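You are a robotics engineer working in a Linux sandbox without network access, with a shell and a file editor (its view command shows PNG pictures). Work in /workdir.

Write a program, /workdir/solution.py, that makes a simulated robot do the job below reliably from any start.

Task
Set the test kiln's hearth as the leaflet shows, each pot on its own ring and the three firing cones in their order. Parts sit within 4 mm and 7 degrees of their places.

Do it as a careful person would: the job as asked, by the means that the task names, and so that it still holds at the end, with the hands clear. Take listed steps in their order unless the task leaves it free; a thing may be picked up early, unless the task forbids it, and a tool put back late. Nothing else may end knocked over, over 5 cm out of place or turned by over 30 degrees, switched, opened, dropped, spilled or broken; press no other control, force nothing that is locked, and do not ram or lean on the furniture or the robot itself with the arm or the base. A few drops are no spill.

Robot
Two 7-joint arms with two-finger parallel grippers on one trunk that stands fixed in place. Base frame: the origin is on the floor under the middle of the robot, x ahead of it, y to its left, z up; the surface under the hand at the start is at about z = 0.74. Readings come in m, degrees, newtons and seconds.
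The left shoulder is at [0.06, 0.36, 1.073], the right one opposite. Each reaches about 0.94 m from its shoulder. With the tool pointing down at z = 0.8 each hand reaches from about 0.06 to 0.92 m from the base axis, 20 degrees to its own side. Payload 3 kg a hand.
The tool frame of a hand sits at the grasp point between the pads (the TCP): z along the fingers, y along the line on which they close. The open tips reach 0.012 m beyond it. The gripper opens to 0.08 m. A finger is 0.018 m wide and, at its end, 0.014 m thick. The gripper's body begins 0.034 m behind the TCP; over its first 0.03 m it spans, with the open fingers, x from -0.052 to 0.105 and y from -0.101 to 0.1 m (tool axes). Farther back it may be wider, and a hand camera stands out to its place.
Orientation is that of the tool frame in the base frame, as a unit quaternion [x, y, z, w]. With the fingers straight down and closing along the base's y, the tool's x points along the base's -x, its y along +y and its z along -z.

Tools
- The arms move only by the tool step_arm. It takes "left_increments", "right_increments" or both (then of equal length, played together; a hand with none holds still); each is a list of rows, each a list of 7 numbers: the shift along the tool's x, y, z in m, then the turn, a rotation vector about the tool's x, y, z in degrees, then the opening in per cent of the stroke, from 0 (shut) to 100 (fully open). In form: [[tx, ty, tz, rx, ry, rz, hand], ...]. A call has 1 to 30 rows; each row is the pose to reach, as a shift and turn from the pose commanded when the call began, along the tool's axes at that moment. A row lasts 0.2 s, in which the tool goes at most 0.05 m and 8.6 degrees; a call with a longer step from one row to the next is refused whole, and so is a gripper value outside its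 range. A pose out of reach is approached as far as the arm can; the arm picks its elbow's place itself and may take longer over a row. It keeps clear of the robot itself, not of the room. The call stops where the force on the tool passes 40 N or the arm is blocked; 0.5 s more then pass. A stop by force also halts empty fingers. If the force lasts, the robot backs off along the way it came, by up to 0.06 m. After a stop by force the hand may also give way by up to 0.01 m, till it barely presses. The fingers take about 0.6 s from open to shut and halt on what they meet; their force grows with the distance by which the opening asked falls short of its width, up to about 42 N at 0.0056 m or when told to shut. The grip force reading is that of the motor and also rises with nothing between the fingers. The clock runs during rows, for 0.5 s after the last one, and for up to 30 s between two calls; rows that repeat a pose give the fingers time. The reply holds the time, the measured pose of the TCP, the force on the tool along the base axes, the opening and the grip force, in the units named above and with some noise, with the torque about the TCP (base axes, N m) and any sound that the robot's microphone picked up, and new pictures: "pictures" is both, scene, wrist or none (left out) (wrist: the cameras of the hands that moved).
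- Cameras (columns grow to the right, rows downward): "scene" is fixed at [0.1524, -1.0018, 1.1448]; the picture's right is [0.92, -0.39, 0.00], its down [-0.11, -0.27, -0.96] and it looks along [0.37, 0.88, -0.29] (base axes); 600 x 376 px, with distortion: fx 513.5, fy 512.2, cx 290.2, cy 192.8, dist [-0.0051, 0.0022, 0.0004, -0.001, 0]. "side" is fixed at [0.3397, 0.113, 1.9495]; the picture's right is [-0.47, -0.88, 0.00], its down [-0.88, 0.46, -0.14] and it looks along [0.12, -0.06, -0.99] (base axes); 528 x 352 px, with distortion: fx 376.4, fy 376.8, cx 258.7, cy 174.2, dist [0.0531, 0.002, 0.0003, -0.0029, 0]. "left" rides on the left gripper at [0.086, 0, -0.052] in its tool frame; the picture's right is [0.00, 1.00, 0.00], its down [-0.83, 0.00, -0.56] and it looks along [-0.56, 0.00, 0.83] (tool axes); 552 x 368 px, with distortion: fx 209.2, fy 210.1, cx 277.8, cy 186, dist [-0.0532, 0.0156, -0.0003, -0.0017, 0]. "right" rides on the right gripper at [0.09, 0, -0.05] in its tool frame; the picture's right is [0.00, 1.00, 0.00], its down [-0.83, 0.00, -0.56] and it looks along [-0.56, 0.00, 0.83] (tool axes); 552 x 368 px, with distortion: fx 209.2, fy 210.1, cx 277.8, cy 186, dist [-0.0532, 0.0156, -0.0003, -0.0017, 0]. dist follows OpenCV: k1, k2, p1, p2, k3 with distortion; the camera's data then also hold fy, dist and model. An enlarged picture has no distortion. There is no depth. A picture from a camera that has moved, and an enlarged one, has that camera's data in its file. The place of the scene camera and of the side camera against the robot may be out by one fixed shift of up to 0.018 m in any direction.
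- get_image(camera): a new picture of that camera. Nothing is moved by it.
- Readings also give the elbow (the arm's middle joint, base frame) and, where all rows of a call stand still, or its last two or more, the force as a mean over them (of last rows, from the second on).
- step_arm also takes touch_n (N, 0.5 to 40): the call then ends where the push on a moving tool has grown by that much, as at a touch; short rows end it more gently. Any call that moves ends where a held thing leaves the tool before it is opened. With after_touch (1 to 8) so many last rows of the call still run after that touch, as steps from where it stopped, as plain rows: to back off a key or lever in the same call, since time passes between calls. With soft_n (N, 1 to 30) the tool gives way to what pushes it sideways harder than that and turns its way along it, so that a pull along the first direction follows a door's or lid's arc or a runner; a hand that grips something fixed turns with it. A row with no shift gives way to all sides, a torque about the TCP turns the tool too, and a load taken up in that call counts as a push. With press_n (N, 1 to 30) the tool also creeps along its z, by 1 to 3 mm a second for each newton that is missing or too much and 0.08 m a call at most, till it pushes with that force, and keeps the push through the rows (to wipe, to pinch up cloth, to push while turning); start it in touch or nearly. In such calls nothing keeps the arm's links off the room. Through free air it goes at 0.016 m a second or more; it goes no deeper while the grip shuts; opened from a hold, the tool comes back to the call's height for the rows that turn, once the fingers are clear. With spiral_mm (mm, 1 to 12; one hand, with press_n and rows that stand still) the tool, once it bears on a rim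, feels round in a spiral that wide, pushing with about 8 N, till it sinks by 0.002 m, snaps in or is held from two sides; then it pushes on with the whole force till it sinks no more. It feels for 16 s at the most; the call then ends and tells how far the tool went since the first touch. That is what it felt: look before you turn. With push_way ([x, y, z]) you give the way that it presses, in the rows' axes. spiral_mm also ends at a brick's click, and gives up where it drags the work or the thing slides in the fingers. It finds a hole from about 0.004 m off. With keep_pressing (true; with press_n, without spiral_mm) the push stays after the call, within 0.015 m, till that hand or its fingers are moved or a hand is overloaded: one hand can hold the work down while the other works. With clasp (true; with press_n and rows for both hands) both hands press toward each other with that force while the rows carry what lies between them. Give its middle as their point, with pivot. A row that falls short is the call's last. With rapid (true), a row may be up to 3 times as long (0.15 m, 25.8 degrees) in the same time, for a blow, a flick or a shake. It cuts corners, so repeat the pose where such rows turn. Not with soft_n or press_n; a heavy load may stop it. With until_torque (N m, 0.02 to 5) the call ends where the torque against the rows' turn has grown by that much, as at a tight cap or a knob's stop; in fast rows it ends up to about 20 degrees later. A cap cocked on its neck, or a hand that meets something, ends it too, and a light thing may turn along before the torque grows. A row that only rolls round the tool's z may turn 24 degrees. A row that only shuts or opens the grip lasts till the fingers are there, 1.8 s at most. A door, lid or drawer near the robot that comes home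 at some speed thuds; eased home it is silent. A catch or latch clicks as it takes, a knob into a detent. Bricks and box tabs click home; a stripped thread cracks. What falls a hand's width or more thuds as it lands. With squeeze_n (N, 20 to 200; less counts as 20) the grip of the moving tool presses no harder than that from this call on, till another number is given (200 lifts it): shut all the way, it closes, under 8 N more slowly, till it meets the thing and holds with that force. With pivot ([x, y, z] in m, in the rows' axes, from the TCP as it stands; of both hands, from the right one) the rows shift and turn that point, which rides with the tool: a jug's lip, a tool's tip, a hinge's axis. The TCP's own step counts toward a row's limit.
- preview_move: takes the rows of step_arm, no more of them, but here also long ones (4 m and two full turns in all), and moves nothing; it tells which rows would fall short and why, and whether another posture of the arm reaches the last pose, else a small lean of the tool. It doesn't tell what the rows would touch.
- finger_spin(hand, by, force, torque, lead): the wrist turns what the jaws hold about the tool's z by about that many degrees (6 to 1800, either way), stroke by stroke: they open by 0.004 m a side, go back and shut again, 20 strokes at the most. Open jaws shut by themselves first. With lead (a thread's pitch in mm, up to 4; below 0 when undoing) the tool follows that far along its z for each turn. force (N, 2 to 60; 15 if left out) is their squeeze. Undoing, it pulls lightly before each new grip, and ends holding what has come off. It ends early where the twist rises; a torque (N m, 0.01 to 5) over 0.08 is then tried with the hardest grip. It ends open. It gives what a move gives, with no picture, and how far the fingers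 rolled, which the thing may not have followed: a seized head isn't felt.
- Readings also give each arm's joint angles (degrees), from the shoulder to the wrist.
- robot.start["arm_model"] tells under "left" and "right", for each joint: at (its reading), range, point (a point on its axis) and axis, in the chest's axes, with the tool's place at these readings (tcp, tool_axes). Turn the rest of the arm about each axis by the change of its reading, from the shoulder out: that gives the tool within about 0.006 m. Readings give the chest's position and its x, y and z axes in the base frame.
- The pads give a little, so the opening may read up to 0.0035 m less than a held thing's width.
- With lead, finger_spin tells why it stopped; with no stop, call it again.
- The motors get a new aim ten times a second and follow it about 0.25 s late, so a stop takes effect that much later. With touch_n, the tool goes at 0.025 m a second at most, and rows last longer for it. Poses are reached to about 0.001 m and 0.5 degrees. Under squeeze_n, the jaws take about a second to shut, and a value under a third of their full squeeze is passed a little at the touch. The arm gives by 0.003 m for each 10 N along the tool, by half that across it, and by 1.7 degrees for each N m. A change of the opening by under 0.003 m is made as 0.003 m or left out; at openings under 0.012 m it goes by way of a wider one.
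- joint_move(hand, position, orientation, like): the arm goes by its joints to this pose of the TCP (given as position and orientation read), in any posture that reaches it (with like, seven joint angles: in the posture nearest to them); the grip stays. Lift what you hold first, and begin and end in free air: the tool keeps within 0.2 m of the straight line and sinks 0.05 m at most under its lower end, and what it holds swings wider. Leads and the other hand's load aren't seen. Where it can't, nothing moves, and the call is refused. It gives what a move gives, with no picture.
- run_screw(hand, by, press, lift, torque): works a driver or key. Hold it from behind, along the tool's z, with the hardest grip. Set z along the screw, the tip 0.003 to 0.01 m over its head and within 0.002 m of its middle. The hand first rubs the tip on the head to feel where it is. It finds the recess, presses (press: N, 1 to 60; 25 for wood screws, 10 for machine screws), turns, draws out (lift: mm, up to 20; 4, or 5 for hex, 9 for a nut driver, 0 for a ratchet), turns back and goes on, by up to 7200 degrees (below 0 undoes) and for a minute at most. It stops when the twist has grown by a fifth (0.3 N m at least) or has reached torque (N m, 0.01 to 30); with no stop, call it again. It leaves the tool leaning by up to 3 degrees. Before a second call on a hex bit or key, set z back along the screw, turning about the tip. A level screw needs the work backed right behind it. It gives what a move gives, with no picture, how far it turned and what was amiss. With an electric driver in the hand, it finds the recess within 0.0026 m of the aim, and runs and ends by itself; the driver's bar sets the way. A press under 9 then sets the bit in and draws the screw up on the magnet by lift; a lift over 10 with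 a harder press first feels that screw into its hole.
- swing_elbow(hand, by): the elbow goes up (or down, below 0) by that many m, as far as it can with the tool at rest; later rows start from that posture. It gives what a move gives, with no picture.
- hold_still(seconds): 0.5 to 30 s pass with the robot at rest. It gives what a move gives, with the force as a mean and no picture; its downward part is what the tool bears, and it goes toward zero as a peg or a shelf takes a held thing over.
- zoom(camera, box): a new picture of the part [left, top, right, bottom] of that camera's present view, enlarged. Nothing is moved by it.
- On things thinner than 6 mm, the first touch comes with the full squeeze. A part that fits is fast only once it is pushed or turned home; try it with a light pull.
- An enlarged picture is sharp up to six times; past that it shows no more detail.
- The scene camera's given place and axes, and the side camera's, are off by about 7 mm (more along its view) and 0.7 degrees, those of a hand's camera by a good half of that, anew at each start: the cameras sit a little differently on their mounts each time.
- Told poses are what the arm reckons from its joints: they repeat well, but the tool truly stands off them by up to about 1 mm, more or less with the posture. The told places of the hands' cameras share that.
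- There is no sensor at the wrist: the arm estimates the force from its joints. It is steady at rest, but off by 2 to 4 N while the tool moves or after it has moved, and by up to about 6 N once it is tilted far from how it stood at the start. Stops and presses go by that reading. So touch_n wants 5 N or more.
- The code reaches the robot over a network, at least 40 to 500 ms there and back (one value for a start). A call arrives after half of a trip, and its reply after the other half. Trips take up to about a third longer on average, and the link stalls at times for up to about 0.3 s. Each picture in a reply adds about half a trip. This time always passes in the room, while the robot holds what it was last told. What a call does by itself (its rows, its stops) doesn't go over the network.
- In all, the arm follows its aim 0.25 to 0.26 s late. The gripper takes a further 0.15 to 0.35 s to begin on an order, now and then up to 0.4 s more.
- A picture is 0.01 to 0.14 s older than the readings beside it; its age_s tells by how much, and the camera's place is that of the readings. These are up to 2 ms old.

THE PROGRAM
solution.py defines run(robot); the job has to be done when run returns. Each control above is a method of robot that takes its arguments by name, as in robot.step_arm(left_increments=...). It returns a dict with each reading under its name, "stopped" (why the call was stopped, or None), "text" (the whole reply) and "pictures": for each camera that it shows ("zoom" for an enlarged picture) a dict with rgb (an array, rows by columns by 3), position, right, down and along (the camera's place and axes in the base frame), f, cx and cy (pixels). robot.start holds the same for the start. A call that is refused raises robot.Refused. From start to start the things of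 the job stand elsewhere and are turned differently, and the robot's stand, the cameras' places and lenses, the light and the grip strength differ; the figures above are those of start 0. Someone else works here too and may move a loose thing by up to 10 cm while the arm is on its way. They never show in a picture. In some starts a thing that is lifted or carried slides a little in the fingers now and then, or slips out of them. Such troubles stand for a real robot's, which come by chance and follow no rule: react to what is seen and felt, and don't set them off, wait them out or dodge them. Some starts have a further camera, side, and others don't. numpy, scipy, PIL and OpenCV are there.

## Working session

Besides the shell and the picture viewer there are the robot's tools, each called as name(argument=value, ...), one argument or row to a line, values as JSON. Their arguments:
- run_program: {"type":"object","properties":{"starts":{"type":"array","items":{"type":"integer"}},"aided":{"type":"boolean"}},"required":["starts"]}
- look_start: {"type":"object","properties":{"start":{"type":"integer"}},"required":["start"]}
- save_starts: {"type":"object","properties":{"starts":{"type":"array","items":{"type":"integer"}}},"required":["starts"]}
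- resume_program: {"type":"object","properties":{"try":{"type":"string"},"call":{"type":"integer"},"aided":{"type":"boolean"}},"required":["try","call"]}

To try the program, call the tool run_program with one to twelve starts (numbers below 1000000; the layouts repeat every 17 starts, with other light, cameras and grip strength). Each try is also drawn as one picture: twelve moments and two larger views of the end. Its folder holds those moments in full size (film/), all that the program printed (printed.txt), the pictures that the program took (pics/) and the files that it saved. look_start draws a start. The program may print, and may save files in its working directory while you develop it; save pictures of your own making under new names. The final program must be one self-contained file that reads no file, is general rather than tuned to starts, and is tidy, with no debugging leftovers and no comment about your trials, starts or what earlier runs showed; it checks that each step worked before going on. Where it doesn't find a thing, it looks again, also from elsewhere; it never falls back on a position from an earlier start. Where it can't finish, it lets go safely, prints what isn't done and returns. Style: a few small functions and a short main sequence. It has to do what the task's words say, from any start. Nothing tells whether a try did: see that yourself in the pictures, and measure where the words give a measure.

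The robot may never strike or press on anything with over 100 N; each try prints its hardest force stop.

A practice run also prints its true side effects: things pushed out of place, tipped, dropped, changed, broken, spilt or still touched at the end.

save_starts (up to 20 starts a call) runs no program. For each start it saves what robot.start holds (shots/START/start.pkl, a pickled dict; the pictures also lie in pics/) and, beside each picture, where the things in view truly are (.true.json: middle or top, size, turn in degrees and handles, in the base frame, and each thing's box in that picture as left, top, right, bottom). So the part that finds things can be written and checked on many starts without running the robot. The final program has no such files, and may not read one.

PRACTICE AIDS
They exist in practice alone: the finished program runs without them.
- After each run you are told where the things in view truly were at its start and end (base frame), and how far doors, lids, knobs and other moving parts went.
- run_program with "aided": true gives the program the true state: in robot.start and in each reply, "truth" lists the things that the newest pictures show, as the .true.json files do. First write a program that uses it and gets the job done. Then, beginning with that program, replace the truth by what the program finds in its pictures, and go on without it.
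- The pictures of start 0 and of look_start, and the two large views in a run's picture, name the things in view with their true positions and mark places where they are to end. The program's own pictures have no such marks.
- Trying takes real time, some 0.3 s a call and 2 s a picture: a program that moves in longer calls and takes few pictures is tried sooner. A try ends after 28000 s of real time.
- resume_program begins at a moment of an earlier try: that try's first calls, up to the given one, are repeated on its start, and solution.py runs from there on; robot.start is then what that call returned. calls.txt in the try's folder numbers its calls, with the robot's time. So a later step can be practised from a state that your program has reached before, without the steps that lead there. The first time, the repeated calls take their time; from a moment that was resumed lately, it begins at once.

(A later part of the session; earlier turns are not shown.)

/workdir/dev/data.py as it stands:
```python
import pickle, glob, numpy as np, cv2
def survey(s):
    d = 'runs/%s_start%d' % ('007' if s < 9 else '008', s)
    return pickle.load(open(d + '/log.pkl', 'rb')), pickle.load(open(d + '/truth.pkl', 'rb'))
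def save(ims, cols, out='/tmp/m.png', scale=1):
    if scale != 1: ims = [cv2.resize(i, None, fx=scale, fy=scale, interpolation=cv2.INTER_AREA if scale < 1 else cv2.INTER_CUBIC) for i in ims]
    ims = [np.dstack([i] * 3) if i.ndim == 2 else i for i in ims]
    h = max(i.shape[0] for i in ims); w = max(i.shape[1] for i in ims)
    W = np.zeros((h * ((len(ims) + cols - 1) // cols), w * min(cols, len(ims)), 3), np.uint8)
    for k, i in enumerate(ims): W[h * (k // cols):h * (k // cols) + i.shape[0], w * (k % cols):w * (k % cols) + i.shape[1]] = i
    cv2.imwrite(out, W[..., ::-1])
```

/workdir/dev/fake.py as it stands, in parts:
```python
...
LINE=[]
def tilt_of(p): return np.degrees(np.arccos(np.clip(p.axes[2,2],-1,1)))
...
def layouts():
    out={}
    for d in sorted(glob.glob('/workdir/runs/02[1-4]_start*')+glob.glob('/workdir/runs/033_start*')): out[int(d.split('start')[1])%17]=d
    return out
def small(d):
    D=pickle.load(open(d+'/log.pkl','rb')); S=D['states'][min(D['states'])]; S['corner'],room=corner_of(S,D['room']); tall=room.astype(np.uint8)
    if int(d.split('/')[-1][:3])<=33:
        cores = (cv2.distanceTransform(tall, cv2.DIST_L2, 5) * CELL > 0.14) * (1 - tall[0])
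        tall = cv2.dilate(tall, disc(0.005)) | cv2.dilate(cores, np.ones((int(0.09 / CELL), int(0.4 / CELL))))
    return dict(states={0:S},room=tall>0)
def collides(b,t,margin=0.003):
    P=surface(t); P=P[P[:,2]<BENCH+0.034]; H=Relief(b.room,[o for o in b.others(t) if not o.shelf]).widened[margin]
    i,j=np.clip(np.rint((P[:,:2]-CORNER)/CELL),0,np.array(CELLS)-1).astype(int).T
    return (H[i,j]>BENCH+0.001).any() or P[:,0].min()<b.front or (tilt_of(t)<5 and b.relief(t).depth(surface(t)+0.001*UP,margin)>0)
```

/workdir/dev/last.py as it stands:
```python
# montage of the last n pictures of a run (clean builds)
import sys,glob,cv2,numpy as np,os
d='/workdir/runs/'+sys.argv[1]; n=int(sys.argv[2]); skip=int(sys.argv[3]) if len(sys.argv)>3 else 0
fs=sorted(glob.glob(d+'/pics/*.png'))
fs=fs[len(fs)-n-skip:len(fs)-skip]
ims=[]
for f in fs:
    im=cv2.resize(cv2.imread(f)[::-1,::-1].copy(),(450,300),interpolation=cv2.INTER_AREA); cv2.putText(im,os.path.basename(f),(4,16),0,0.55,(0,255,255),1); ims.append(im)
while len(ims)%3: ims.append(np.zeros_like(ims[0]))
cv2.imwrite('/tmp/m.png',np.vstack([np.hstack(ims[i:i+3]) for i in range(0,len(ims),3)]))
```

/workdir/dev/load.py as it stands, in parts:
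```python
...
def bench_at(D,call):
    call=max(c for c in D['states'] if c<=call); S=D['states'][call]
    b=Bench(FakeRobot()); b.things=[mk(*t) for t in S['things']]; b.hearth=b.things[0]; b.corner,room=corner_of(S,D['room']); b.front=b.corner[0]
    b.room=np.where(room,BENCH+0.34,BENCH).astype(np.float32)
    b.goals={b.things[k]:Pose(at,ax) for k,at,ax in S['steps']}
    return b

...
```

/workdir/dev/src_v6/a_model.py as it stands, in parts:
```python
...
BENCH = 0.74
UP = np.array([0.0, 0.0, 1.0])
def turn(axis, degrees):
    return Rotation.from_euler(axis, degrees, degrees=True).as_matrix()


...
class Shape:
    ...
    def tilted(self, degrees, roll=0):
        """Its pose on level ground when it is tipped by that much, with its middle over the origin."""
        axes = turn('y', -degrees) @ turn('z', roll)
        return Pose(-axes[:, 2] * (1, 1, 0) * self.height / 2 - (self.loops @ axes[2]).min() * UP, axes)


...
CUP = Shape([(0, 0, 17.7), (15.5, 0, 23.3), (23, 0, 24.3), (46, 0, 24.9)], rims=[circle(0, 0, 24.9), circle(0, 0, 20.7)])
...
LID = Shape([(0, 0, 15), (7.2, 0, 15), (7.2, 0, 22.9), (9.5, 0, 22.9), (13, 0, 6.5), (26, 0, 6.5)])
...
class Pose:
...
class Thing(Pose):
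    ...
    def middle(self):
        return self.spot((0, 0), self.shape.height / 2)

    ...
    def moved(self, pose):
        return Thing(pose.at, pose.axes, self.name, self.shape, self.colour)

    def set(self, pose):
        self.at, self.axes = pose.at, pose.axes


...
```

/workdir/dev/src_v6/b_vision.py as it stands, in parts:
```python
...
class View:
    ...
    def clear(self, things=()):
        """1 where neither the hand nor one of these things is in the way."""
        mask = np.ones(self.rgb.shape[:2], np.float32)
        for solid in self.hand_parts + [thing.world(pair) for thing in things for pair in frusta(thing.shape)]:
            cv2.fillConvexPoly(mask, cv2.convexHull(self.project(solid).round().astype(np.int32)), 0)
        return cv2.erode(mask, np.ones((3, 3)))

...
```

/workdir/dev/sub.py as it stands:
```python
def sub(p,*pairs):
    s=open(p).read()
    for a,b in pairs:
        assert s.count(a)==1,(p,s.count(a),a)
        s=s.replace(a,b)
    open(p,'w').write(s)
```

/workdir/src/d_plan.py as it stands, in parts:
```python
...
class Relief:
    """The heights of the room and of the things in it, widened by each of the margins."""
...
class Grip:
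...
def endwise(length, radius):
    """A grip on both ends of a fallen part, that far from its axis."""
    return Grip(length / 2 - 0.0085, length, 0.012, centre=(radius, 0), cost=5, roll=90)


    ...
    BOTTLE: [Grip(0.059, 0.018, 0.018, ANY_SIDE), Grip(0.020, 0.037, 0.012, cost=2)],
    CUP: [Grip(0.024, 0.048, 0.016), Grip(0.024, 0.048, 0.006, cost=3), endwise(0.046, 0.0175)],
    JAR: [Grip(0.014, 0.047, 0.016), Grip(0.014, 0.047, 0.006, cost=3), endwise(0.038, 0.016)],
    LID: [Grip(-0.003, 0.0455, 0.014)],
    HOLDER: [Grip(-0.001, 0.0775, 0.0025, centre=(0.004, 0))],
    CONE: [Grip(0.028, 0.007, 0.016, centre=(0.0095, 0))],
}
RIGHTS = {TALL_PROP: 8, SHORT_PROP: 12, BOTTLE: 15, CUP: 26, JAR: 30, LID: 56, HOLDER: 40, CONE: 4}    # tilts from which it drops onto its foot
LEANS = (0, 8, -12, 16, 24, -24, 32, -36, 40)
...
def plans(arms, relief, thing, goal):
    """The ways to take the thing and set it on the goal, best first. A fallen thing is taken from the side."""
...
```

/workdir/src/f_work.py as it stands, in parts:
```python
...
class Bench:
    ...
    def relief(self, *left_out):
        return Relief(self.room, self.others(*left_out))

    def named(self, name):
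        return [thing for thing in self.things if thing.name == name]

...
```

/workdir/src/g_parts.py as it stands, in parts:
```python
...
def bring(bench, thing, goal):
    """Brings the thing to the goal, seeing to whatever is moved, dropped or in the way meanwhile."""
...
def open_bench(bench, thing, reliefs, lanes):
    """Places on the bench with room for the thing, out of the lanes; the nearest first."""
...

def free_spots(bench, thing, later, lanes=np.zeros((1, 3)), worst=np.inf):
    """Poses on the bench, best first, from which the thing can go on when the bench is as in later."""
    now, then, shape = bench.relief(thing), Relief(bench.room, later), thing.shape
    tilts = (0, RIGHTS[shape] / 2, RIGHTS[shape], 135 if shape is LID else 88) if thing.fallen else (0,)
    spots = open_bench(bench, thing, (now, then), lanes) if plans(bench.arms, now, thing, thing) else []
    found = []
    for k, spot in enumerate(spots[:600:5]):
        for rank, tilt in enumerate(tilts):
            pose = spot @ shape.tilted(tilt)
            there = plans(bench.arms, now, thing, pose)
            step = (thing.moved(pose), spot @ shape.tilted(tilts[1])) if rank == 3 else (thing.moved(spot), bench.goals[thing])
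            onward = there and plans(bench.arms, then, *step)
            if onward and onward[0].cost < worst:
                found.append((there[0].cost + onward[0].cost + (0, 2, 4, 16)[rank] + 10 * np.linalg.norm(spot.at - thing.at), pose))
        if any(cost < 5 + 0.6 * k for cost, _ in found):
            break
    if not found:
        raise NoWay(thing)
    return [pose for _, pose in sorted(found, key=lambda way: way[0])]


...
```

View /tmp/m.png

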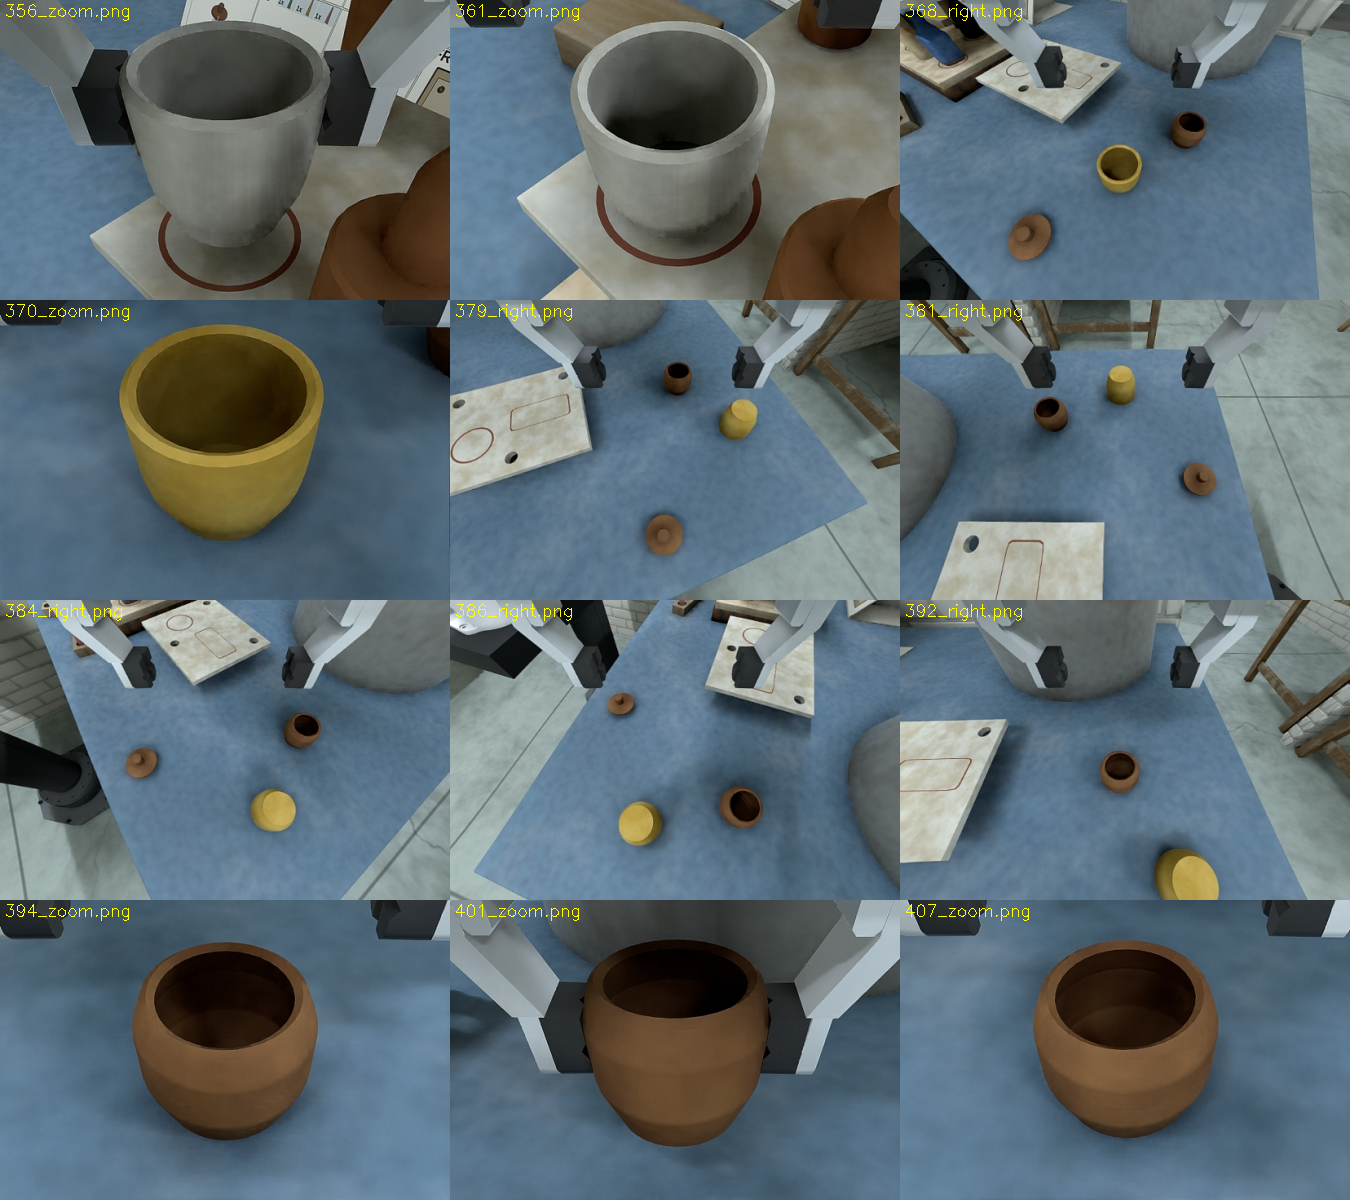

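```bash
cd /workdir; python3 dev/last.py 039_start406 12; cp /tmp/m.png /tmp/m406.png; python3 dev/last.py 039_start410 6; cat dev/t11.py dev/load.py
```

```text
from fake import *
seed=int(sys.argv[1]); rng=np.random.default_rng(seed); L={k:small(d) for k,d in layouts().items()}
for n in range(int(sys.argv[2])):
    k=rng.choice(list(L)); b=bench_at(L[k],0); parts=list(b.goals)
    i=rng.choice([0,1,2,0,1,2,7,8,9,7,8,9,3,10,11,12,15]); t=parts[i]
    for e in parts[:i]: e.set(b.goals[e])
    if not plans(b.arms,b.relief(t),t,b.goals[t]): continue
    at=t.at.copy()
    for _ in range(50):
        a=rng.uniform(0,360); R=turn('z',a); d=-R[:,0]*rng.uniform(0.02,0.06)+R[:,1]*rng.normal(0,0.015)
        t.set(Pose(at+d,R)@t.shape.tilted({CUP:76,JAR:83}.get(t.shape,90)))
        if not collides(b,t): break
    else: continue
    LINE.clear(); t0=time.time(); m=t.middle.copy(); P=Pose(t.at,t.axes)
    try: bring(b,t,b.goals[t]); res='ok'
    except Trouble as e: res='FAIL'; pickle.dump((k,i,P.at,P.axes),open('/tmp/fail_%d_%d.pkl'%(seed,n),'wb'))
    print(seed,n,'L%d'%k,t.name,np.round(m[:2],2),res,LINE,round(time.time()-t0),flush=True)
import sys, glob, pickle
sys.path.insert(0, '/workdir/dev')
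from data import *
for _f in sorted(glob.glob('/workdir/src/[a-y]_*.py')):
    exec(compile(open(_f).read(), _f, 'exec'), globals())
np.set_printoptions(suppress=True, precision=4, linewidth=170)
def box_(x0,x1,y0,y1,z0,z1): return np.array(list(itertools.product((x0,x1),(y0,y1),(z0,z1))))*MM
def hand_solids(w):
    h=w/2/MM; out=[]
    for s in (1,-1):
        out.append(np.r_[box_(-12,12,s*(h-3),s*(h+16),-8,15),box_(-14,14,s*h,s*(h+29),-36,-30)])
    out.append(box_(-36,36,-104,104,-40,-31))
    return out
def views_of(L,mounts,tag=None,w=0.08):
    return [View(l['pic'],mounts[l['hand']],[l['pose'][0]+s@l['pose'][1].T for s in hand_solids(l.get('opening',w))]) for l in L if tag is None or l['tag']==tag]
def draw(view,things,mask=False,scale=1):
    im=view.picture['rgb'].copy()
    if mask: im=(im*(0.6+0.4*view.clear()[...,None])).astype(np.uint8)
    if scale!=1: im=cv2.resize(im,None,fx=scale,fy=scale,interpolation=cv2.INTER_CUBIC)
    for t in things:
        p,n,_=features(t,view)
        for u in (view.project(t.world(p))+0.5)*scale-0.5:
            if abs(u).max()<5000: cv2.circle(im,(int(u[0]*16),int(u[1]*16)),10,(0,255,255),-1,cv2.LINE_AA,4)
    return im[::-1,::-1]
class FakeArm:
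    def __init__(s, side): s.side=side; s.mount=np.zeros(9)
def latest(s, lo=13):
    return sorted(d for d in glob.glob('/workdir/runs/*_start%d'%s) if int(d.split('/')[-1][:3])>=lo)[-1]
def loadrun(d):
    D=pickle.load(open(d+'/log.pkl','rb'))
    for h in ('left','right'):
        for v in mkviews([l for l in D['log'] if l['hand']==h][:1],D['mounts']): v.like('bench')
    return D
def mkviews(L,M):
    if 'lens' not in M:
        M['lens']={h:Lens(M[h]) for h in ('left','right')}
    return [View(l['pic'],M['lens'][l['hand']],[l['pose'][0]+s@l['pose'][1].T for s in hand_outline(l['opening'])]) for l in L]
def from_truth(T):
    out=[]
    for o in T:
        n=o['name']
        sh,col=(TALL_PROP,'tan') if 'tall' in n else (SHORT_PROP,'brown') if 'short' in n else (BOTTLE,n.split()[0]) if 'bottle' in n else (CUP,n.split()[0]) if 'cup' in n else (MIDDLE_SHELF,'white') if 'three' in n else (TOP_SHELF,'white') if 'top' in n else (LID,'brown') if 'lid' in n else (JAR,'brown')
        out.append(Thing(np.array([*o['centre'][:2],o['foot_top_z'][0]]),turn('z',o['yaw']+(90 if 'shelf' in n else 0)),n,sh,col))
    return out
KINDS={'hearth':(HEARTH,'brick'),'three-ring shelf':(MIDDLE_SHELF,'white'),'top shelf':(TOP_SHELF,'white'),'short prop':(SHORT_PROP,'brown'),'tall prop':(TALL_PROP,'tan'),'jar':(JAR,'brown'),'lid':(LID,'brown'),'rack':(RACK,'tan'),'holder':(HOLDER,'brick')}
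def world_of(s):
    out=[]
    for n,at,ax in pickle.load(open('/workdir/dev/worlds/world%d.pkl'%s,'rb')):
        sh,c=KINDS.get(n) or ({'cup':CUP,'bottle':BOTTLE}[n.split()[1]],n.split()[0])
        out.append(Thing(at,ax,n,sh,c))
    return out
def kind(n):
    if n=='cone holder': return HOLDER,'brick'
    if n=='stand': return STAND,''
    return KINDS.get(n) or ({'cup':CUP,'bottle':BOTTLE,'cone':CONE}[n.split()[1]],n.split()[0])
def mk(n,at,ax): return Thing(np.array(at),np.array(ax),n,*kind(n))
def showcalls(D,calls,out='/tmp/m.png',cols=3,which='after',scale=1,over=True):
    ims=[]
    for l in D['log']:
        if l['call'] in calls:
            v=mkviews([l],D['mounts'])[0]
            im=np.ascontiguousarray(draw(v,[mk(f['name'],*f[which]) for f in l.get('fits',[])] if over else [],mask=over,scale=scale))
            cv2.putText(im,str(l['call']),(4,16),0,0.55,(255,255,0),1); ims.append(im)
    h=max(i.shape[0] for i in ims); w=max(i.shape[1] for i in ims)
    W=np.zeros((h*((len(ims)+cols-1)//cols),w*min(cols,len(ims)),3),np.uint8)
    for k,i in enumerate(ims): W[h*(k//cols):h*(k//cols)+i.shape[0],w*(k%cols):w*(k%cols)+i.shape[1]]=i
    cv2.imwrite(out,W[...,::-1])
class FakeRobot:
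    class Refused(Exception): pass
    def __init__(s): s.start=pickle.load(open('/workdir/shots/0/start.pkl','rb'))
def bench_at(D,call):
    call=max(c for c in D['states'] if c<=call); S=D['states'][call]
    b=Bench(FakeRobot()); b.things=[mk(*t) for t in S['things']]; b.hearth=b.things[0]; b.corner,room=corner_of(S,D['room']); b.front=b.corner[0]
    b.room=np.where(room,BENCH+0.34,BENCH).astype(np.float32)
    b.goals={b.things[k]:Pose(at,ax) for k,at,ax in S['steps']}
    return b

def corner_of(S, room):
    if 'corner' in S: return S['corner'], room
    room = room.copy(); i = int((S['front'] + 0.1 - CORNER[0]) / CELL); j = np.argmax(~room[i]); room[:, :j + 14] = room[:, [j + 14]]
    return np.array([S['front'], CORNER[1] + j * CELL]), room
```

View /tmp/m406.png

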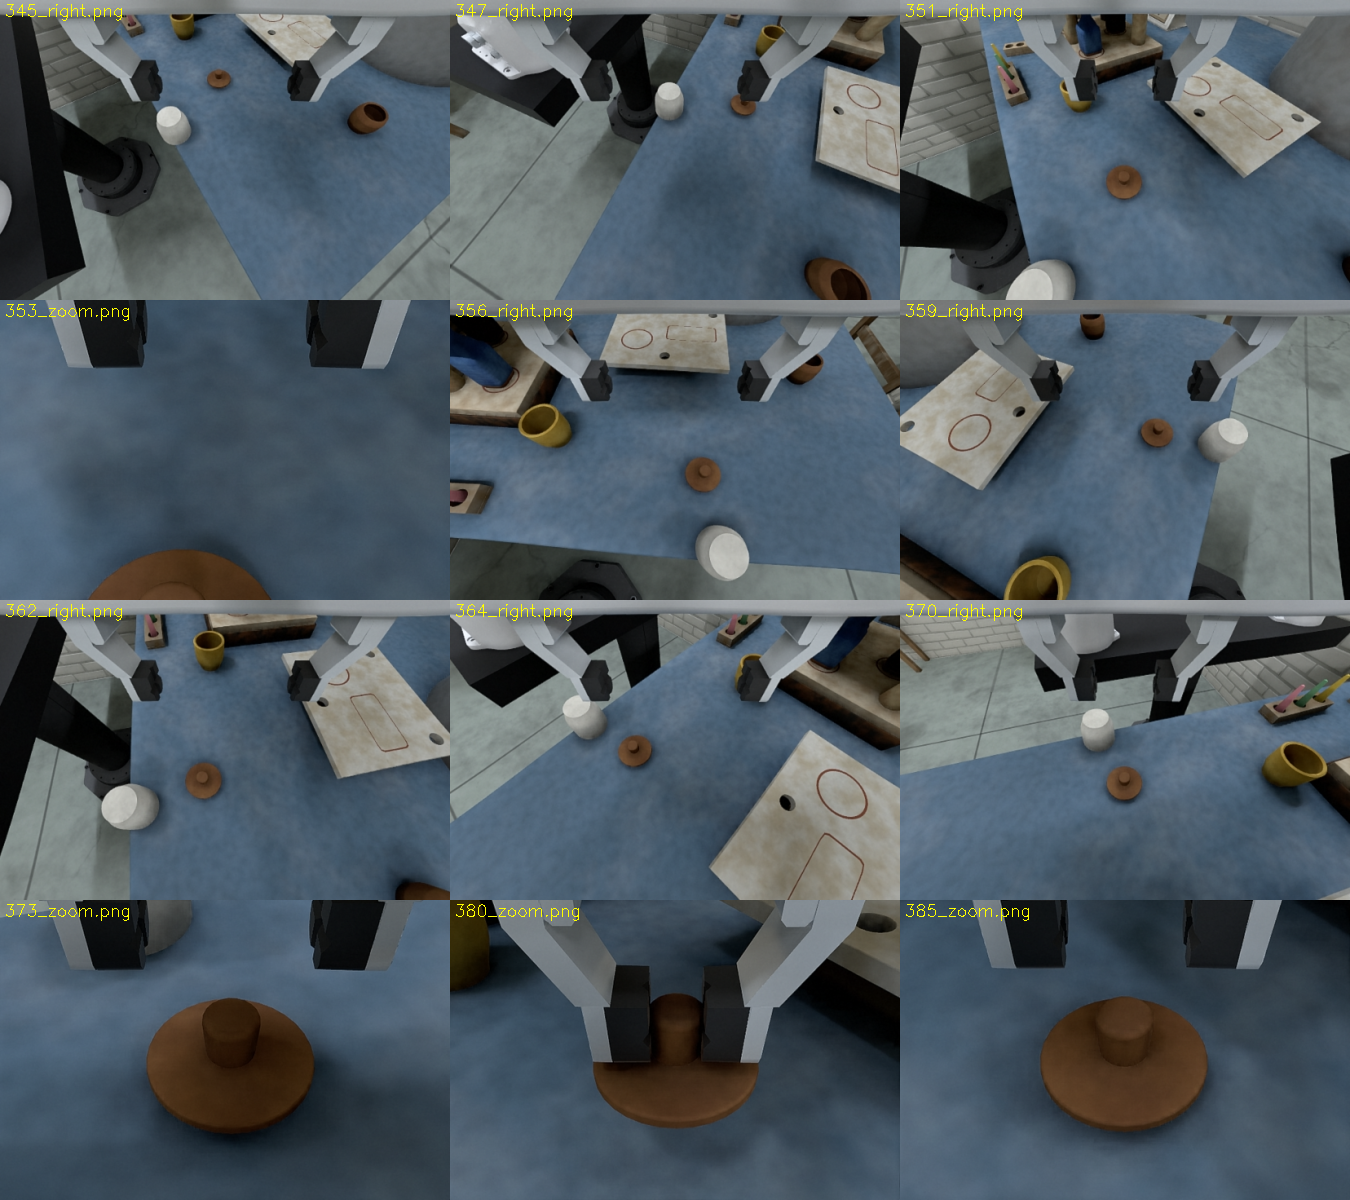

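View /tmp/m.png

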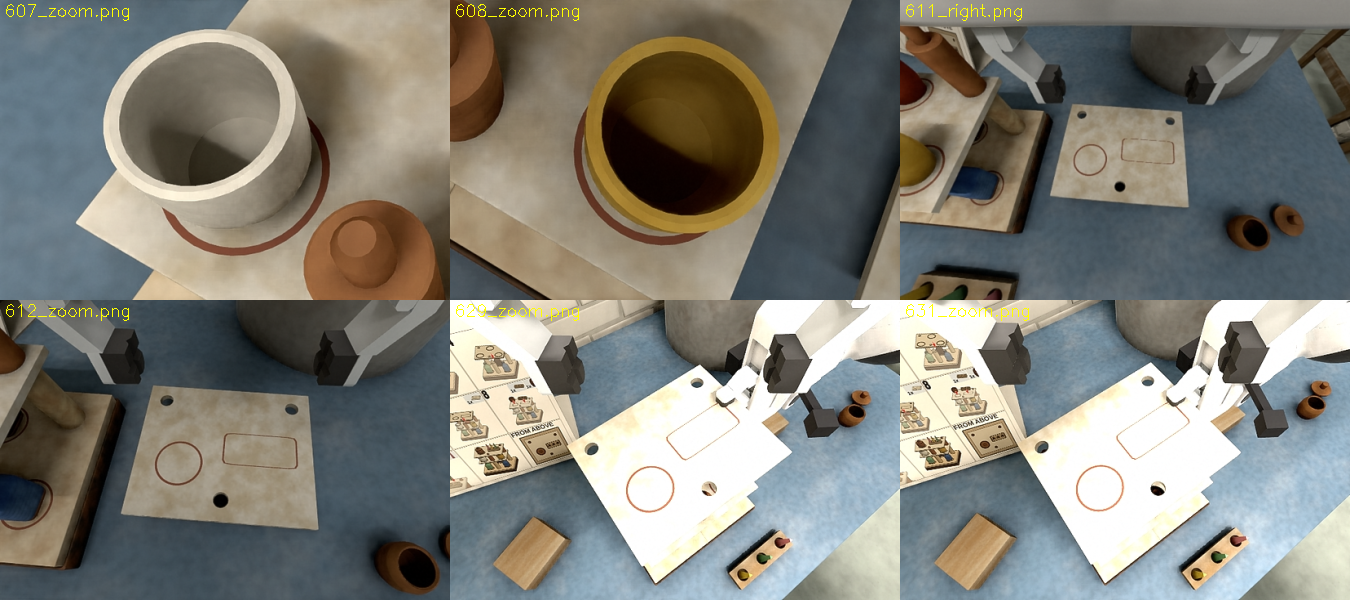

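```bash
cd /workdir/dev; cat fake.py; ls *.py | tr '\n' ' '
```

```text
# offline planning: the robot is replaced by book-keeping
from load import *
import load, time
LINE=[]
def tilt_of(p): return np.degrees(np.arccos(np.clip(p.axes[2,2],-1,1)))
def fake_transfer(b,t,g):
    P=plans(b.arms,b.relief(t),t,g)
    if not P: raise NoWay(t)
    p=P[0]; end=g@p.place@p.pick.inverse(); aside=g is not b.goals[t]
    if aside or p.cost>9: LINE.append('%s%s c%.0f'%(t.name+'*'*bool(p.grip.roll),' ->%.0f (%.2f %.2f)'%(tilt_of(g),*g.at[:2]) if aside else '',p.cost))
    t.set(end)
    if 1<tilt_of(g)<70: t.set(Pose(np.r_[t.middle[:2],BENCH]))
    elif tilt_of(g)>70: t.set(Pose(t.middle*(1,1,0)+BENCH*UP,turn('z',np.degrees(np.arctan2(-t.axes[1,2],-t.axes[0,2]))))@t.shape.tilted(tilt_of(g)))
    return True
def fake_shelf(b,t,g):
    P=shelf_plans(b.arm_for(t),b.room,b.others(t),t,g)
    if not P: raise NoWay(t)
    t.set(g); return True
def fake_tug(b,t):
    if not (t.fallen or t.shape is HOLDER) or not wedged(b,t): return False
    W=sorted((w for w in tugs(b,t) if w[0]<np.inf),key=lambda w:w[0])
    if not W: return False
    LINE.append('tug %s c%.0f %s'%(t.name,W[0][0],np.round(1000*W[0][3][:2]))); t.set(t+W[0][3]); return True
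load.tug=fake_tug
load.transfer=fake_transfer; load.lay_shelf=fake_shelf
Bench.park=lambda s:None; Bench.inspect=lambda s,p:None
def layouts():
    out={}
    for d in sorted(glob.glob('/workdir/runs/02[1-4]_start*')+glob.glob('/workdir/runs/033_start*')): out[int(d.split('start')[1])%17]=d
    return out
def small(d):
    D=pickle.load(open(d+'/log.pkl','rb')); S=D['states'][min(D['states'])]; S['corner'],room=corner_of(S,D['room']); tall=room.astype(np.uint8)
    if int(d.split('/')[-1][:3])<=33:
        cores = (cv2.distanceTransform(tall, cv2.DIST_L2, 5) * CELL > 0.14) * (1 - tall[0])
        tall = cv2.dilate(tall, disc(0.005)) | cv2.dilate(cores, np.ones((int(0.09 / CELL), int(0.4 / CELL))))
    return dict(states={0:S},room=tall>0)
def collides(b,t,margin=0.003):
    P=surface(t); P=P[P[:,2]<BENCH+0.034]; H=Relief(b.room,[o for o in b.others(t) if not o.shelf]).widened[margin]
    i,j=np.clip(np.rint((P[:,:2]-CORNER)/CELL),0,np.array(CELLS)-1).astype(int).T
    return (H[i,j]>BENCH+0.001).any() or P[:,0].min()<b.front or (tilt_of(t)<5 and b.relief(t).depth(surface(t)+0.001*UP,margin)>0)
base.py cal0.py cal1.py col0.py data.py e1.py e2.py e3.py e4.py endpics.py fake.py last.py load.py meas.py meas2.py mont.py ov.py raw.py rec.py refine.py resume.py rig1.py rig2.py rig3.py show.py sub.py sum.py t1.py t10.py t11.py t12.py t13.py t14.py t14b.py t15.py t16.py t17.py t18.py t19.py t2.py t3.py t4.py t5.py t6.py t7.py t8.py t9.py tools.py vis0.py why.py 
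```

```bash
cd /workdir/dev; cat why.py | head -40; cat > t20.py <<'E'
from fake import *
L=layouts()
for k,name,xy in ((404%17,'yellow cup',(0.60,-0.66)),(406%17,'white cup',(0.393,-0.387))):
    b=bench_at(small(L[k]),0); parts=list(b.goals); t,=b.named(name)
    for e in parts[:parts.index(t)]: e.set(b.goals[e])
    t.set(CUP.tilted(180)+np.r_[xy,BENCH]); print(k,b.corner,t.at,t.middle)
    rel=b.relief(t); P=plans(b.arms,rel,t,t); print(len(P),[(round(p.cost,1),p.arm.side,p.grip.tips,round(np.degrees(np.arccos(-p.pick.axes[2,2])))) for p in P[:8]])
    spots=open_bench(b,t,(rel,rel),np.zeros((1,3))); print(len(spots))
    for spot in spots[:100:10]:
        out=[]
        for tilt in (0,13,26,88,100,110):
            pose=spot@CUP.tilted(tilt); P=plans(b.arms,rel,t,pose); out.append(round(P[0].cost,1) if P else None)
        P=plans(b.arms,rel,t.moved(spot@CUP.tilted(88)),spot@CUP.tilted(13))
        print(spot.at,round(spot.yaw),out,P and round(P[0].cost,1))
E
OMP_NUM_THREADS=1 python3 t20.py
```

```text
import sys; sys.path.insert(0,'/workdir/dev')
from load import *
ims=[]
for spec in sys.argv[1:]:
    run,call=spec.split(':'); D=loadrun('/workdir/runs/'+run)
    l=[l for l in D['log'] if l['call']<=int(call)][-2]
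    ims.append(np.ascontiguousarray(l['pic']['rgb'][::-1,::-1,::-1])); cv2.putText(ims[-1],spec,(4,16),0,0.55,(0,255,255),1)
ims=[cv2.resize(i,(552,368)) for i in ims]; ims+=[0*ims[0]]*(-len(ims)%3)
cv2.imwrite('/tmp/m.png',np.vstack([np.hstack(ims[i:i+3]) for i in range(0,len(ims),3)]))
13 [ 0.43   -0.7975] [ 0.6   -0.66   0.786] [ 0.6   -0.66   0.763]
0 []
686
[ 0.5949 -0.6575  0.74  ] 134 [None, None, None, None, None, None] 1.4
[ 0.5949 -0.6975  0.74  ] 60 [None, None, None, None, None, None] 0.9
[ 0.5549 -0.6375  0.74  ] 31 [None, None, None, None, None, None] 0.7
[ 0.5349 -0.6575  0.74  ] -76 [None, None, None, None, None, None] 2.1
[ 0.5549 -0.5975  0.74  ] 105 [None, None, None, None, None, None] 0.8
[ 0.5149 -0.6775  0.74  ] 177 [None, None, None, None, None, None] 2.4
[ 0.6949 -0.6975  0.74  ] 50 [None, None, None, None, None, None] 1.1
[ 0.4949 -0.6175  0.74  ] -142 [None, None, None, None, None, None] 6.2
[ 0.4749 -0.6775  0.74  ] 37 [None, None, None, None, None, None] 0.7
[ 0.5949 -0.5175  0.74  ] 33 [None, None, None, None, None, None] 0.8
15 [ 0.38 -0.7 ] [ 0.393 -0.387  0.786] [ 0.393 -0.387  0.763]
0 []
664
[ 0.4249 -0.38    0.74  ] 47 [None, None, None, None, None, None] 0.8
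[ 0.4449 -0.44    0.74  ] -179 [None, None, None, None, None, None] 1.8
[ 0.4649 -0.46    0.74  ] 29 [None, None, None, None, None, None] 0.7
[ 0.4449 -0.5     0.74  ] 70 [None, None, None, None, None, None] 0.7
[ 0.5049 -0.48    0.74  ] 122 [None, None, None, None, None, None] 0.8
[ 0.5049 -0.5     0.74  ] 85 [None, None, None, None, None, None] 0.7
[ 0.4849 -0.24    0.74  ] -39 [None, None, None, None, None, None] 4.6
[ 0.4649 -0.22    0.74  ] 113 [None, None, None, None, None, None] 3.3
[ 0.4249 -0.58    0.74  ] 37 [None, None, None, None, None, None] 0.7
[ 0.5049 -0.56    0.74  ] -26 [None, None, None, None, None, None] 1.7
```

```bash
cd /workdir; python3 - <<'E'
import sys; sys.path.insert(0,'dev')
from sub import sub
sub('src/d_plan.py',("CUP: [Grip(0.024, 0.048, 0.016), Grip(0.024, 0.048, 0.006, cost=3), endwise(0.046, 0.0175)],",
"CUP: [Grip(0.024, 0.048, 0.016), Grip(0.024, 0.048, 0.006, cost=3), Grip(0.015, 0.048, 0.014, cost=3), endwise(0.046, 0.0175)],"))
E
cd dev; OMP_NUM_THREADS=1 python3 t20.py
cat > t21.py <<'E'
from fake import *
seed=int(sys.argv[1]); rng=np.random.default_rng(seed); L={k:small(d) for k,d in layouts().items()}
which=eval(sys.argv[3]); TILT=eval(sys.argv[4])
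for n in range(int(sys.argv[2])):
    k=rng.choice(list(L)); b=bench_at(L[k],0); parts=list(b.goals)
    i=rng.choice(which); t=parts[i]
    for e in parts[:i]: e.set(b.goals[e])
    if not plans(b.arms,b.relief(t),t,b.goals[t]): continue
    at=t.at*(1,1,0)+BENCH*UP
    for _ in range(50):
        a=rng.uniform(0,360); R=turn('z',a); d=-R[:,0]*rng.uniform(0.02,0.09)+R[:,1]*rng.normal(0,0.015)
        t.set(Pose(at+d,R)@t.shape.tilted(TILT.get(t.shape,180)))
        if not collides(b,t): break
    else: continue
    LINE.clear(); t0=time.time(); m=t.middle.copy(); P=Pose(t.at,t.axes)
    try: bring(b,t,b.goals[t]); res='ok'
    except Trouble as e: res='FAIL'; pickle.dump((k,i,P.at,P.axes),open('/tmp/fail_%d_%d.pkl'%(seed,n),'wb'))
    print(seed,n,'L%d'%k,t.name,np.round(m[:2],2),res,LINE,round(time.time()-t0),flush=True)
E
export OMP_NUM_THREADS=1; (timeout 500 python3 t21.py 1 14 '[10,11,12]' '{}' > /tmp/a.txt &  timeout 500 python3 t21.py 2 18 '[14,15,16]' '{LID:135}' > /tmp/b.txt; wait); cat /tmp/a.txt /tmp/b.txt
```

```text
13 [ 0.43   -0.7975] [ 0.6   -0.66   0.786] [ 0.6   -0.66   0.763]
3 [(np.float64(8.9), 'right', 0.015, 138), (np.float64(9.5), 'right', 0.015, 146), (np.float64(12.2), 'right', 0.015, 130)]
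686
[ 0.5949 -0.6575  0.74  ] 134 [None, None, None, None, None, np.float64(10.4)] 1.4
[ 0.5949 -0.6975  0.74  ] 60 [None, None, None, None, None, np.float64(13.1)] 0.9
[ 0.5549 -0.6375  0.74  ] 31 [None, None, None, None, None, None] 0.7
[ 0.5349 -0.6575  0.74  ] -76 [None, None, None, None, np.float64(14.5), np.float64(10.5)] 2.1
[ 0.5549 -0.5975  0.74  ] 105 [None, None, None, None, None, np.float64(13.4)] 0.8
[ 0.5149 -0.6775  0.74  ] 177 [None, None, None, None, np.float64(14.4), np.float64(10.3)] 2.4
[ 0.6949 -0.6975  0.74  ] 50 [None, None, None, None, None, None] 1.1
[ 0.4949 -0.6175  0.74  ] -142 [None, None, None, None, np.float64(14.4), np.float64(10.3)] 6.2
[ 0.4749 -0.6775  0.74  ] 37 [None, None, None, None, None, None] 0.7
[ 0.5949 -0.5175  0.74  ] 33 [None, None, None, None, None, None] 0.8
15 [ 0.38 -0.7 ] [ 0.393 -0.387  0.786] [ 0.393 -0.387  0.763]
6 [(np.float64(8.9), 'right', 0.015, 138), (np.float64(9.5), 'right', 0.015, 146), (np.float64(9.6), 'left', 0.015, 138), (np.float64(10.3), 'left', 0.015, 146), (np.float64(12.2), 'right', 0.015, 130), (np.float64(12.9), 'left', 0.015, 130)]
664
[ 0.4249 -0.38    0.74  ] 47 [None, None, None, None, None, np.float64(14.5)] 0.8
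[ 0.4449 -0.44    0.74  ] -179 [None, None, None, None, np.float64(15.1), np.float64(10.8)] 1.8
[ 0.4649 -0.46    0.74  ] 29 [None, None, None, None, None, np.float64(12.6)] 0.7
[ 0.4449 -0.5     0.74  ] 70 [None, None, None, None, None, np.float64(12.8)] 0.7
[ 0.5049 -0.48    0.74  ] 122 [None, None, None, None, None, np.float64(12.2)] 0.8
[ 0.5049 -0.5     0.74  ] 85 [None, None, None, None, None, None] 0.7
[ 0.4849 -0.24    0.74  ] -39 [None, None, None, None, np.float64(15.4), np.float64(10.4)] 4.6
[ 0.4649 -0.22    0.74  ] 113 [None, None, None, None, None, np.float64(12.9)] 3.3
[ 0.4249 -0.58    0.74  ] 37 [None, None, None, None, None, np.float64(12.9)] 0.7
[ 0.5049 -0.56    0.74  ] -26 [None, None, None, None, np.float64(15.2), np.float64(11.2)] 1.7
1 0 L5 white cup [ 0.43 -0.24] FAIL ['yellow cup ->0 (0.52 -0.39) c0'] 473
2 0 L13 cone holder [ 0.47 -0.04] FAIL [] 0
2 1 L1 jar [ 0.6  -0.48] FAIL [] 4
2 2 L16 jar [ 0.74 -0.53] FAIL ['lid ->0 (0.58 -0.51) c0'] 6
2 3 L2 jar [ 0.54 -0.55] FAIL [] 4
2 4 L8 lid [ 0.86 -0.4 ] FAIL ['tug lid c11 [-14.  89.]'] 34
2 5 L9 jar [ 0.75 -0.42] FAIL [] 3
2 6 L16 cone holder [0.47 0.07] FAIL [] 1
2 7 L11 jar [ 0.83 -0.28] FAIL [] 3
2 8 L3 jar [ 0.63 -0.28] FAIL [] 4
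2 9 L7 jar [ 0.76 -0.42] FAIL ['lid ->0 (0.68 -0.27) c1'] 6
2 10 L5 cone holder [0.47 0.23] FAIL [] 1
2 11 L1 lid [ 0.73 -0.42] FAIL ['tug lid c8 [-45.  40.]'] 34
2 12 L15 lid [ 0.54 -0.35] FAIL [] 45
2 13 L5 cone holder [0.48 0.2 ] FAIL [] 1
2 14 L13 lid [ 0.48 -0.58] FAIL [] 45
2 15 L7 jar [ 0.81 -0.45] FAIL ['lid ->0 (0.66 -0.39) c2'] 6
2 16 L12 jar [ 0.71 -0.42] FAIL [] 4
```

```bash
cd /workdir; grep -h -o "the .* slipped" runs/0[1-3]*/printed.txt | sort | uniq -c | sort -rn; ls -d runs/0[1-3]* | wc -l; grep -h -A0 "\-> look_for" runs/0[1-3]*/trace.txt | awk '{s=""; for(i=4;i<=NF;i++){ if($i=="middle")break; s=s" "$i}; for(i=4;i<=NF;i++) if($i=="tilt"){print s,$(i+1); break}}' | sort | uniq -c | awk '$NF>20'
```

```text
      8 the short prop slipped
      6 the tall prop slipped
      3 the white cup slipped
      3 the green bottle slipped
      2 the yellow cup slipped
      2 the black bottle slipped
      1 the red cup slipped
      1 the cone holder slipped
126
      1  black bottle 100
      1  black bottle 91
      1  black bottle 92
      1  black bottle 95
      1  black bottle 96
      1  black bottle 97
      1  black bottle 98
      1  cone holder 105
      1  cone holder 180
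      1  green bottle 56
      4  green bottle 90
      1  jar 83
      1  jar 86
      1  short prop 89
      4  short prop 90
      1  tall prop 143
      1  tall prop 69
      4  tall prop 89
      5  tall prop 90
      1  white cup 74
      1  white cup 76
      1  yellow cup 75
      2  yellow cup 90
```

```bash
cd /workdir; python3 - <<'E'
import sys; sys.path.insert(0,'dev')
from sub import sub
sub('src/d_plan.py',
("JAR: [Grip(0.014, 0.047, 0.016), Grip(0.014, 0.047, 0.006, cost=3), endwise(0.038, 0.016)],",
 "JAR: [Grip(0.014, 0.047, 0.016), Grip(0.014, 0.047, 0.006, cost=3), Grip(0.009, 0.047, 0.014, cost=3), endwise(0.038, 0.016)],"),
("HOLDER: [Grip(-0.001, 0.0775, 0.0025, centre=(0.004, 0))],","HOLDER: [Grip(-0.001, 0.0775, 0.0025, centre=(0.004, 0)), Grip(-0.009, 0.0775, 0.0025, cost=3)],"),
("LID: 56,","LID: 74,"))
sub('src/g_parts.py',
("""    now, then, shape = bench.relief(thing), Relief(bench.room, later), thing.shape
    tilts = (0, RIGHTS[shape] / 2, RIGHTS[shape], 135 if shape is LID else 88) if thing.fallen else (0,)
    spots = open_bench(bench, thing, (now, then), lanes) if plans(bench.arms, now, thing, thing) else []
    found = []
    for k, spot in enumerate(spots[:600:5]):
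        for rank, tilt in enumerate(tilts):
            pose = spot @ shape.tilted(tilt)
            there = plans(bench.arms, now, thing, pose)
            step = (thing.moved(pose), spot @ shape.tilted(tilts[1])) if rank == 3 else (thing.moved(spot), bench.goals[thing])
            onward = there and plans(bench.arms, then, *step)
            if onward and onward[0].cost < worst:
                found.append((there[0].cost + onward[0].cost + (0, 2, 4, 16)[rank] + 10 * np.linalg.norm(spot.at - thing.at), pose))
""","""    now, then, shape = bench.relief(thing), Relief(bench.room, later), thing.shape
    spots = open_bench(bench, thing, (now, then), lanes) if plans(bench.arms, now, thing, thing) else []
    found = []
    for k, spot in enumerate(spots[:600:5]):
        for price, tilt, rest in releases(thing):
            pose, after = spot @ shape.tilted(tilt), spot @ shape.tilted(RIGHTS[shape]) if rest else bench.goals[thing]
            there = plans(bench.arms, now, thing, pose)
            onward = there and plans(bench.arms, then, thing.moved(spot @ shape.tilted(rest)), after)
            if onward and onward[0].cost < worst:
                found.append((price + there[0].cost + onward[0].cost + 10 * np.linalg.norm(spot.at - thing.at), pose))
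"""),
("""def free_spots(""",'''def releases(thing):
    """How a thing may be let go on the bench: the cost, its tilt then, and its tilt once it has come to rest.
    One that is upside down is first laid on its side."""
    if not thing.fallen:
        return [(0, 0, 0)]
    if thing.axes[2, 2] < -0.9:
        return [(0, 100, 88), (2, 112, 88)]
    rights, lying = RIGHTS[thing.shape], 135 if thing.shape is LID else 88
    return [way for way in ((0, 0, 0), (2, rights / 2, 0), (4, rights, 0), (16, lying, lying)) if way[1] > lying - 90]


def free_spots('''))
sub('dev/fake.py',("""    if 1<tilt_of(g)<70: t.set(Pose(np.r_[t.middle[:2],BENCH]))
    elif tilt_of(g)>70: t.set(Pose(t.middle*(1,1,0)+BENCH*UP,turn('z',np.degrees(np.arctan2(-t.axes[1,2],-t.axes[0,2]))))@t.shape.tilted(tilt_of(g)))""",
"""    if 1<tilt_of(g)<80: t.set(Pose(np.r_[t.middle[:2],BENCH]))
    elif tilt_of(g)>80: t.set(Pose(t.middle*(1,1,0)+BENCH*UP,turn('z',np.degrees(np.arctan2(-t.axes[1,2],-t.axes[0,2]))))@t.shape.tilted({CUP:76,LID:135}.get(t.shape,90)))"""))
E
cd dev; export OMP_NUM_THREADS=1; (timeout 500 python3 t21.py 1 14 '[10,11,12]' '{}' > /tmp/a.txt &  timeout 500 python3 t21.py 2 18 '[14,15,16]' '{LID:135}' > /tmp/b.txt; wait); cat /tmp/a.txt /tmp/b.txt
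```

```text
1 0 L5 white cup [ 0.43 -0.24] ok ['white cup ->112 (0.44 -0.24) c10', 'white cup ->13 (0.45 -0.25) c1'] 27
1 1 L0 red cup [ 0.52 -0.34] ok ['tug red cup c8 [-35.  19.]', 'red cup ->112 (0.42 -0.38) c12', 'red cup ->13 (0.41 -0.37) c2'] 21
1 2 L7 white cup [ 0.66 -0.23] ok ['white cup ->112 (0.61 -0.39) c10', 'white cup ->13 (0.62 -0.39) c2'] 21
1 3 L4 white cup [ 0.46 -0.38] ok ['white cup ->112 (0.42 -0.44) c11', 'white cup ->0 (0.42 -0.44) c3'] 22
1 4 L5 red cup [ 0.58 -0.21] FAIL ['yellow cup ->0 (0.52 -0.37) c0', 'white cup ->0 (0.42 -0.27) c0'] 2
1 5 L1 yellow cup [ 0.5  -0.11] ok ['tug yellow cup c8 [-60.  -6.]', 'yellow cup ->112 (0.42 -0.21) c10', 'yellow cup ->0 (0.41 -0.21) c2'] 26
1 6 L3 yellow cup [ 0.67 -0.13] ok ['tug yellow cup c6 [-20.  -4.]', 'yellow cup ->112 (0.57 -0.12) c10', 'yellow cup ->0 (0.56 -0.12) c2'] 16
1 7 L10 white cup [ 0.48 -0.38] ok ['white cup ->112 (0.40 -0.31) c12', 'white cup ->0 (0.39 -0.31) c3'] 23
1 8 L11 yellow cup [ 0.58 -0.32] ok ['yellow cup ->112 (0.58 -0.48) c10', 'yellow cup ->13 (0.56 -0.49) c1'] 15
1 9 L6 white cup [ 0.7  -0.34] ok ['white cup ->112 (0.56 -0.48) c10', 'white cup ->13 (0.56 -0.48) c2'] 25
1 10 L13 red cup [ 0.47 -0.37] ok ['red cup ->112 (0.47 -0.44) c10', 'red cup ->13 (0.47 -0.43) c2'] 25
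1 11 L9 yellow cup [ 0.45 -0.25] ok ['yellow cup ->112 (0.47 -0.26) c10', 'yellow cup ->0 (0.46 -0.26) c2'] 25
1 12 L7 red cup [ 0.51 -0.31] ok ['red cup ->112 (0.55 -0.43) c10', 'red cup ->13 (0.54 -0.43) c2'] 42
1 13 L3 yellow cup [ 0.6  -0.22] ok ['yellow cup ->112 (0.57 -0.24) c10', 'yellow cup ->0 (0.56 -0.24) c3'] 22
2 0 L13 cone holder [ 0.47 -0.04] ok ['cone holder ->112 (0.54 0.15) c14', 'cone holder ->40 (0.53 0.16) c1'] 3
2 1 L1 jar [ 0.6  -0.48] ok ['jar ->112 (0.60 -0.45) c12', 'jar ->30 (0.62 -0.44) c1'] 26
2 2 L16 jar [ 0.74 -0.53] ok ['jar ->112 (0.66 -0.66) c13', 'jar ->15 (0.67 -0.65) c3'] 19
2 3 L2 jar [ 0.54 -0.55] ok ['jar ->112 (0.53 -0.52) c12', 'jar ->30 (0.52 -0.53) c1'] 26
2 4 L8 lid [ 0.86 -0.4 ] ok ['tug lid c11 [-14.  89.]', 'lid ->74 (0.71 -0.28) c16'] 6
2 5 L9 jar [ 0.75 -0.42] ok ['jar ->112 (0.62 -0.44) c12', 'jar ->30 (0.62 -0.45) c1'] 21
2 6 L16 cone holder [0.47 0.07] ok ['cone holder ->112 (0.44 0.08) c15', 'cone holder ->40 (0.44 0.09) c1'] 2
2 7 L11 jar [ 0.83 -0.28] ok ['tug jar c8 [ 13. -15.]', 'jar ->112 (0.77 -0.49) c16', 'jar ->30 (0.76 -0.50) c2'] 29
2 8 L3 jar [ 0.63 -0.28] ok ['jar ->112 (0.60 -0.32) c12', 'jar ->30 (0.55 -0.28) c1'] 34
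2 9 L7 jar [ 0.76 -0.42] ok ['jar ->112 (0.71 -0.42) c13', 'jar ->15 (0.70 -0.41) c3'] 25
2 10 L5 cone holder [0.47 0.23] ok ['cone holder ->112 (0.46 0.21) c15', 'cone holder ->40 (0.46 0.21) c1'] 3
2 11 L1 lid [ 0.73 -0.42] ok ['tug lid c8 [-45.  40.]', 'lid ->135 (0.53 -0.38) c7', 'lid ->74 (0.53 -0.38) c3'] 9
2 12 L15 lid [ 0.54 -0.35] ok ['lid ->74 (0.52 -0.35) c3'] 2
2 13 L5 cone holder [0.48 0.2 ] ok ['cone holder ->112 (0.49 0.15) c14', 'cone holder ->40 (0.49 0.15) c1'] 3
2 14 L13 lid [ 0.48 -0.58] ok ['lid ->74 (0.46 -0.60) c3'] 2
2 15 L7 jar [ 0.81 -0.45] ok ['jar ->112 (0.73 -0.54) c13', 'jar ->15 (0.74 -0.55) c3'] 24
2 16 L12 jar [ 0.71 -0.42] ok ['jar ->112 (0.67 -0.43) c12', 'jar ->30 (0.67 -0.44) c1'] 24
```

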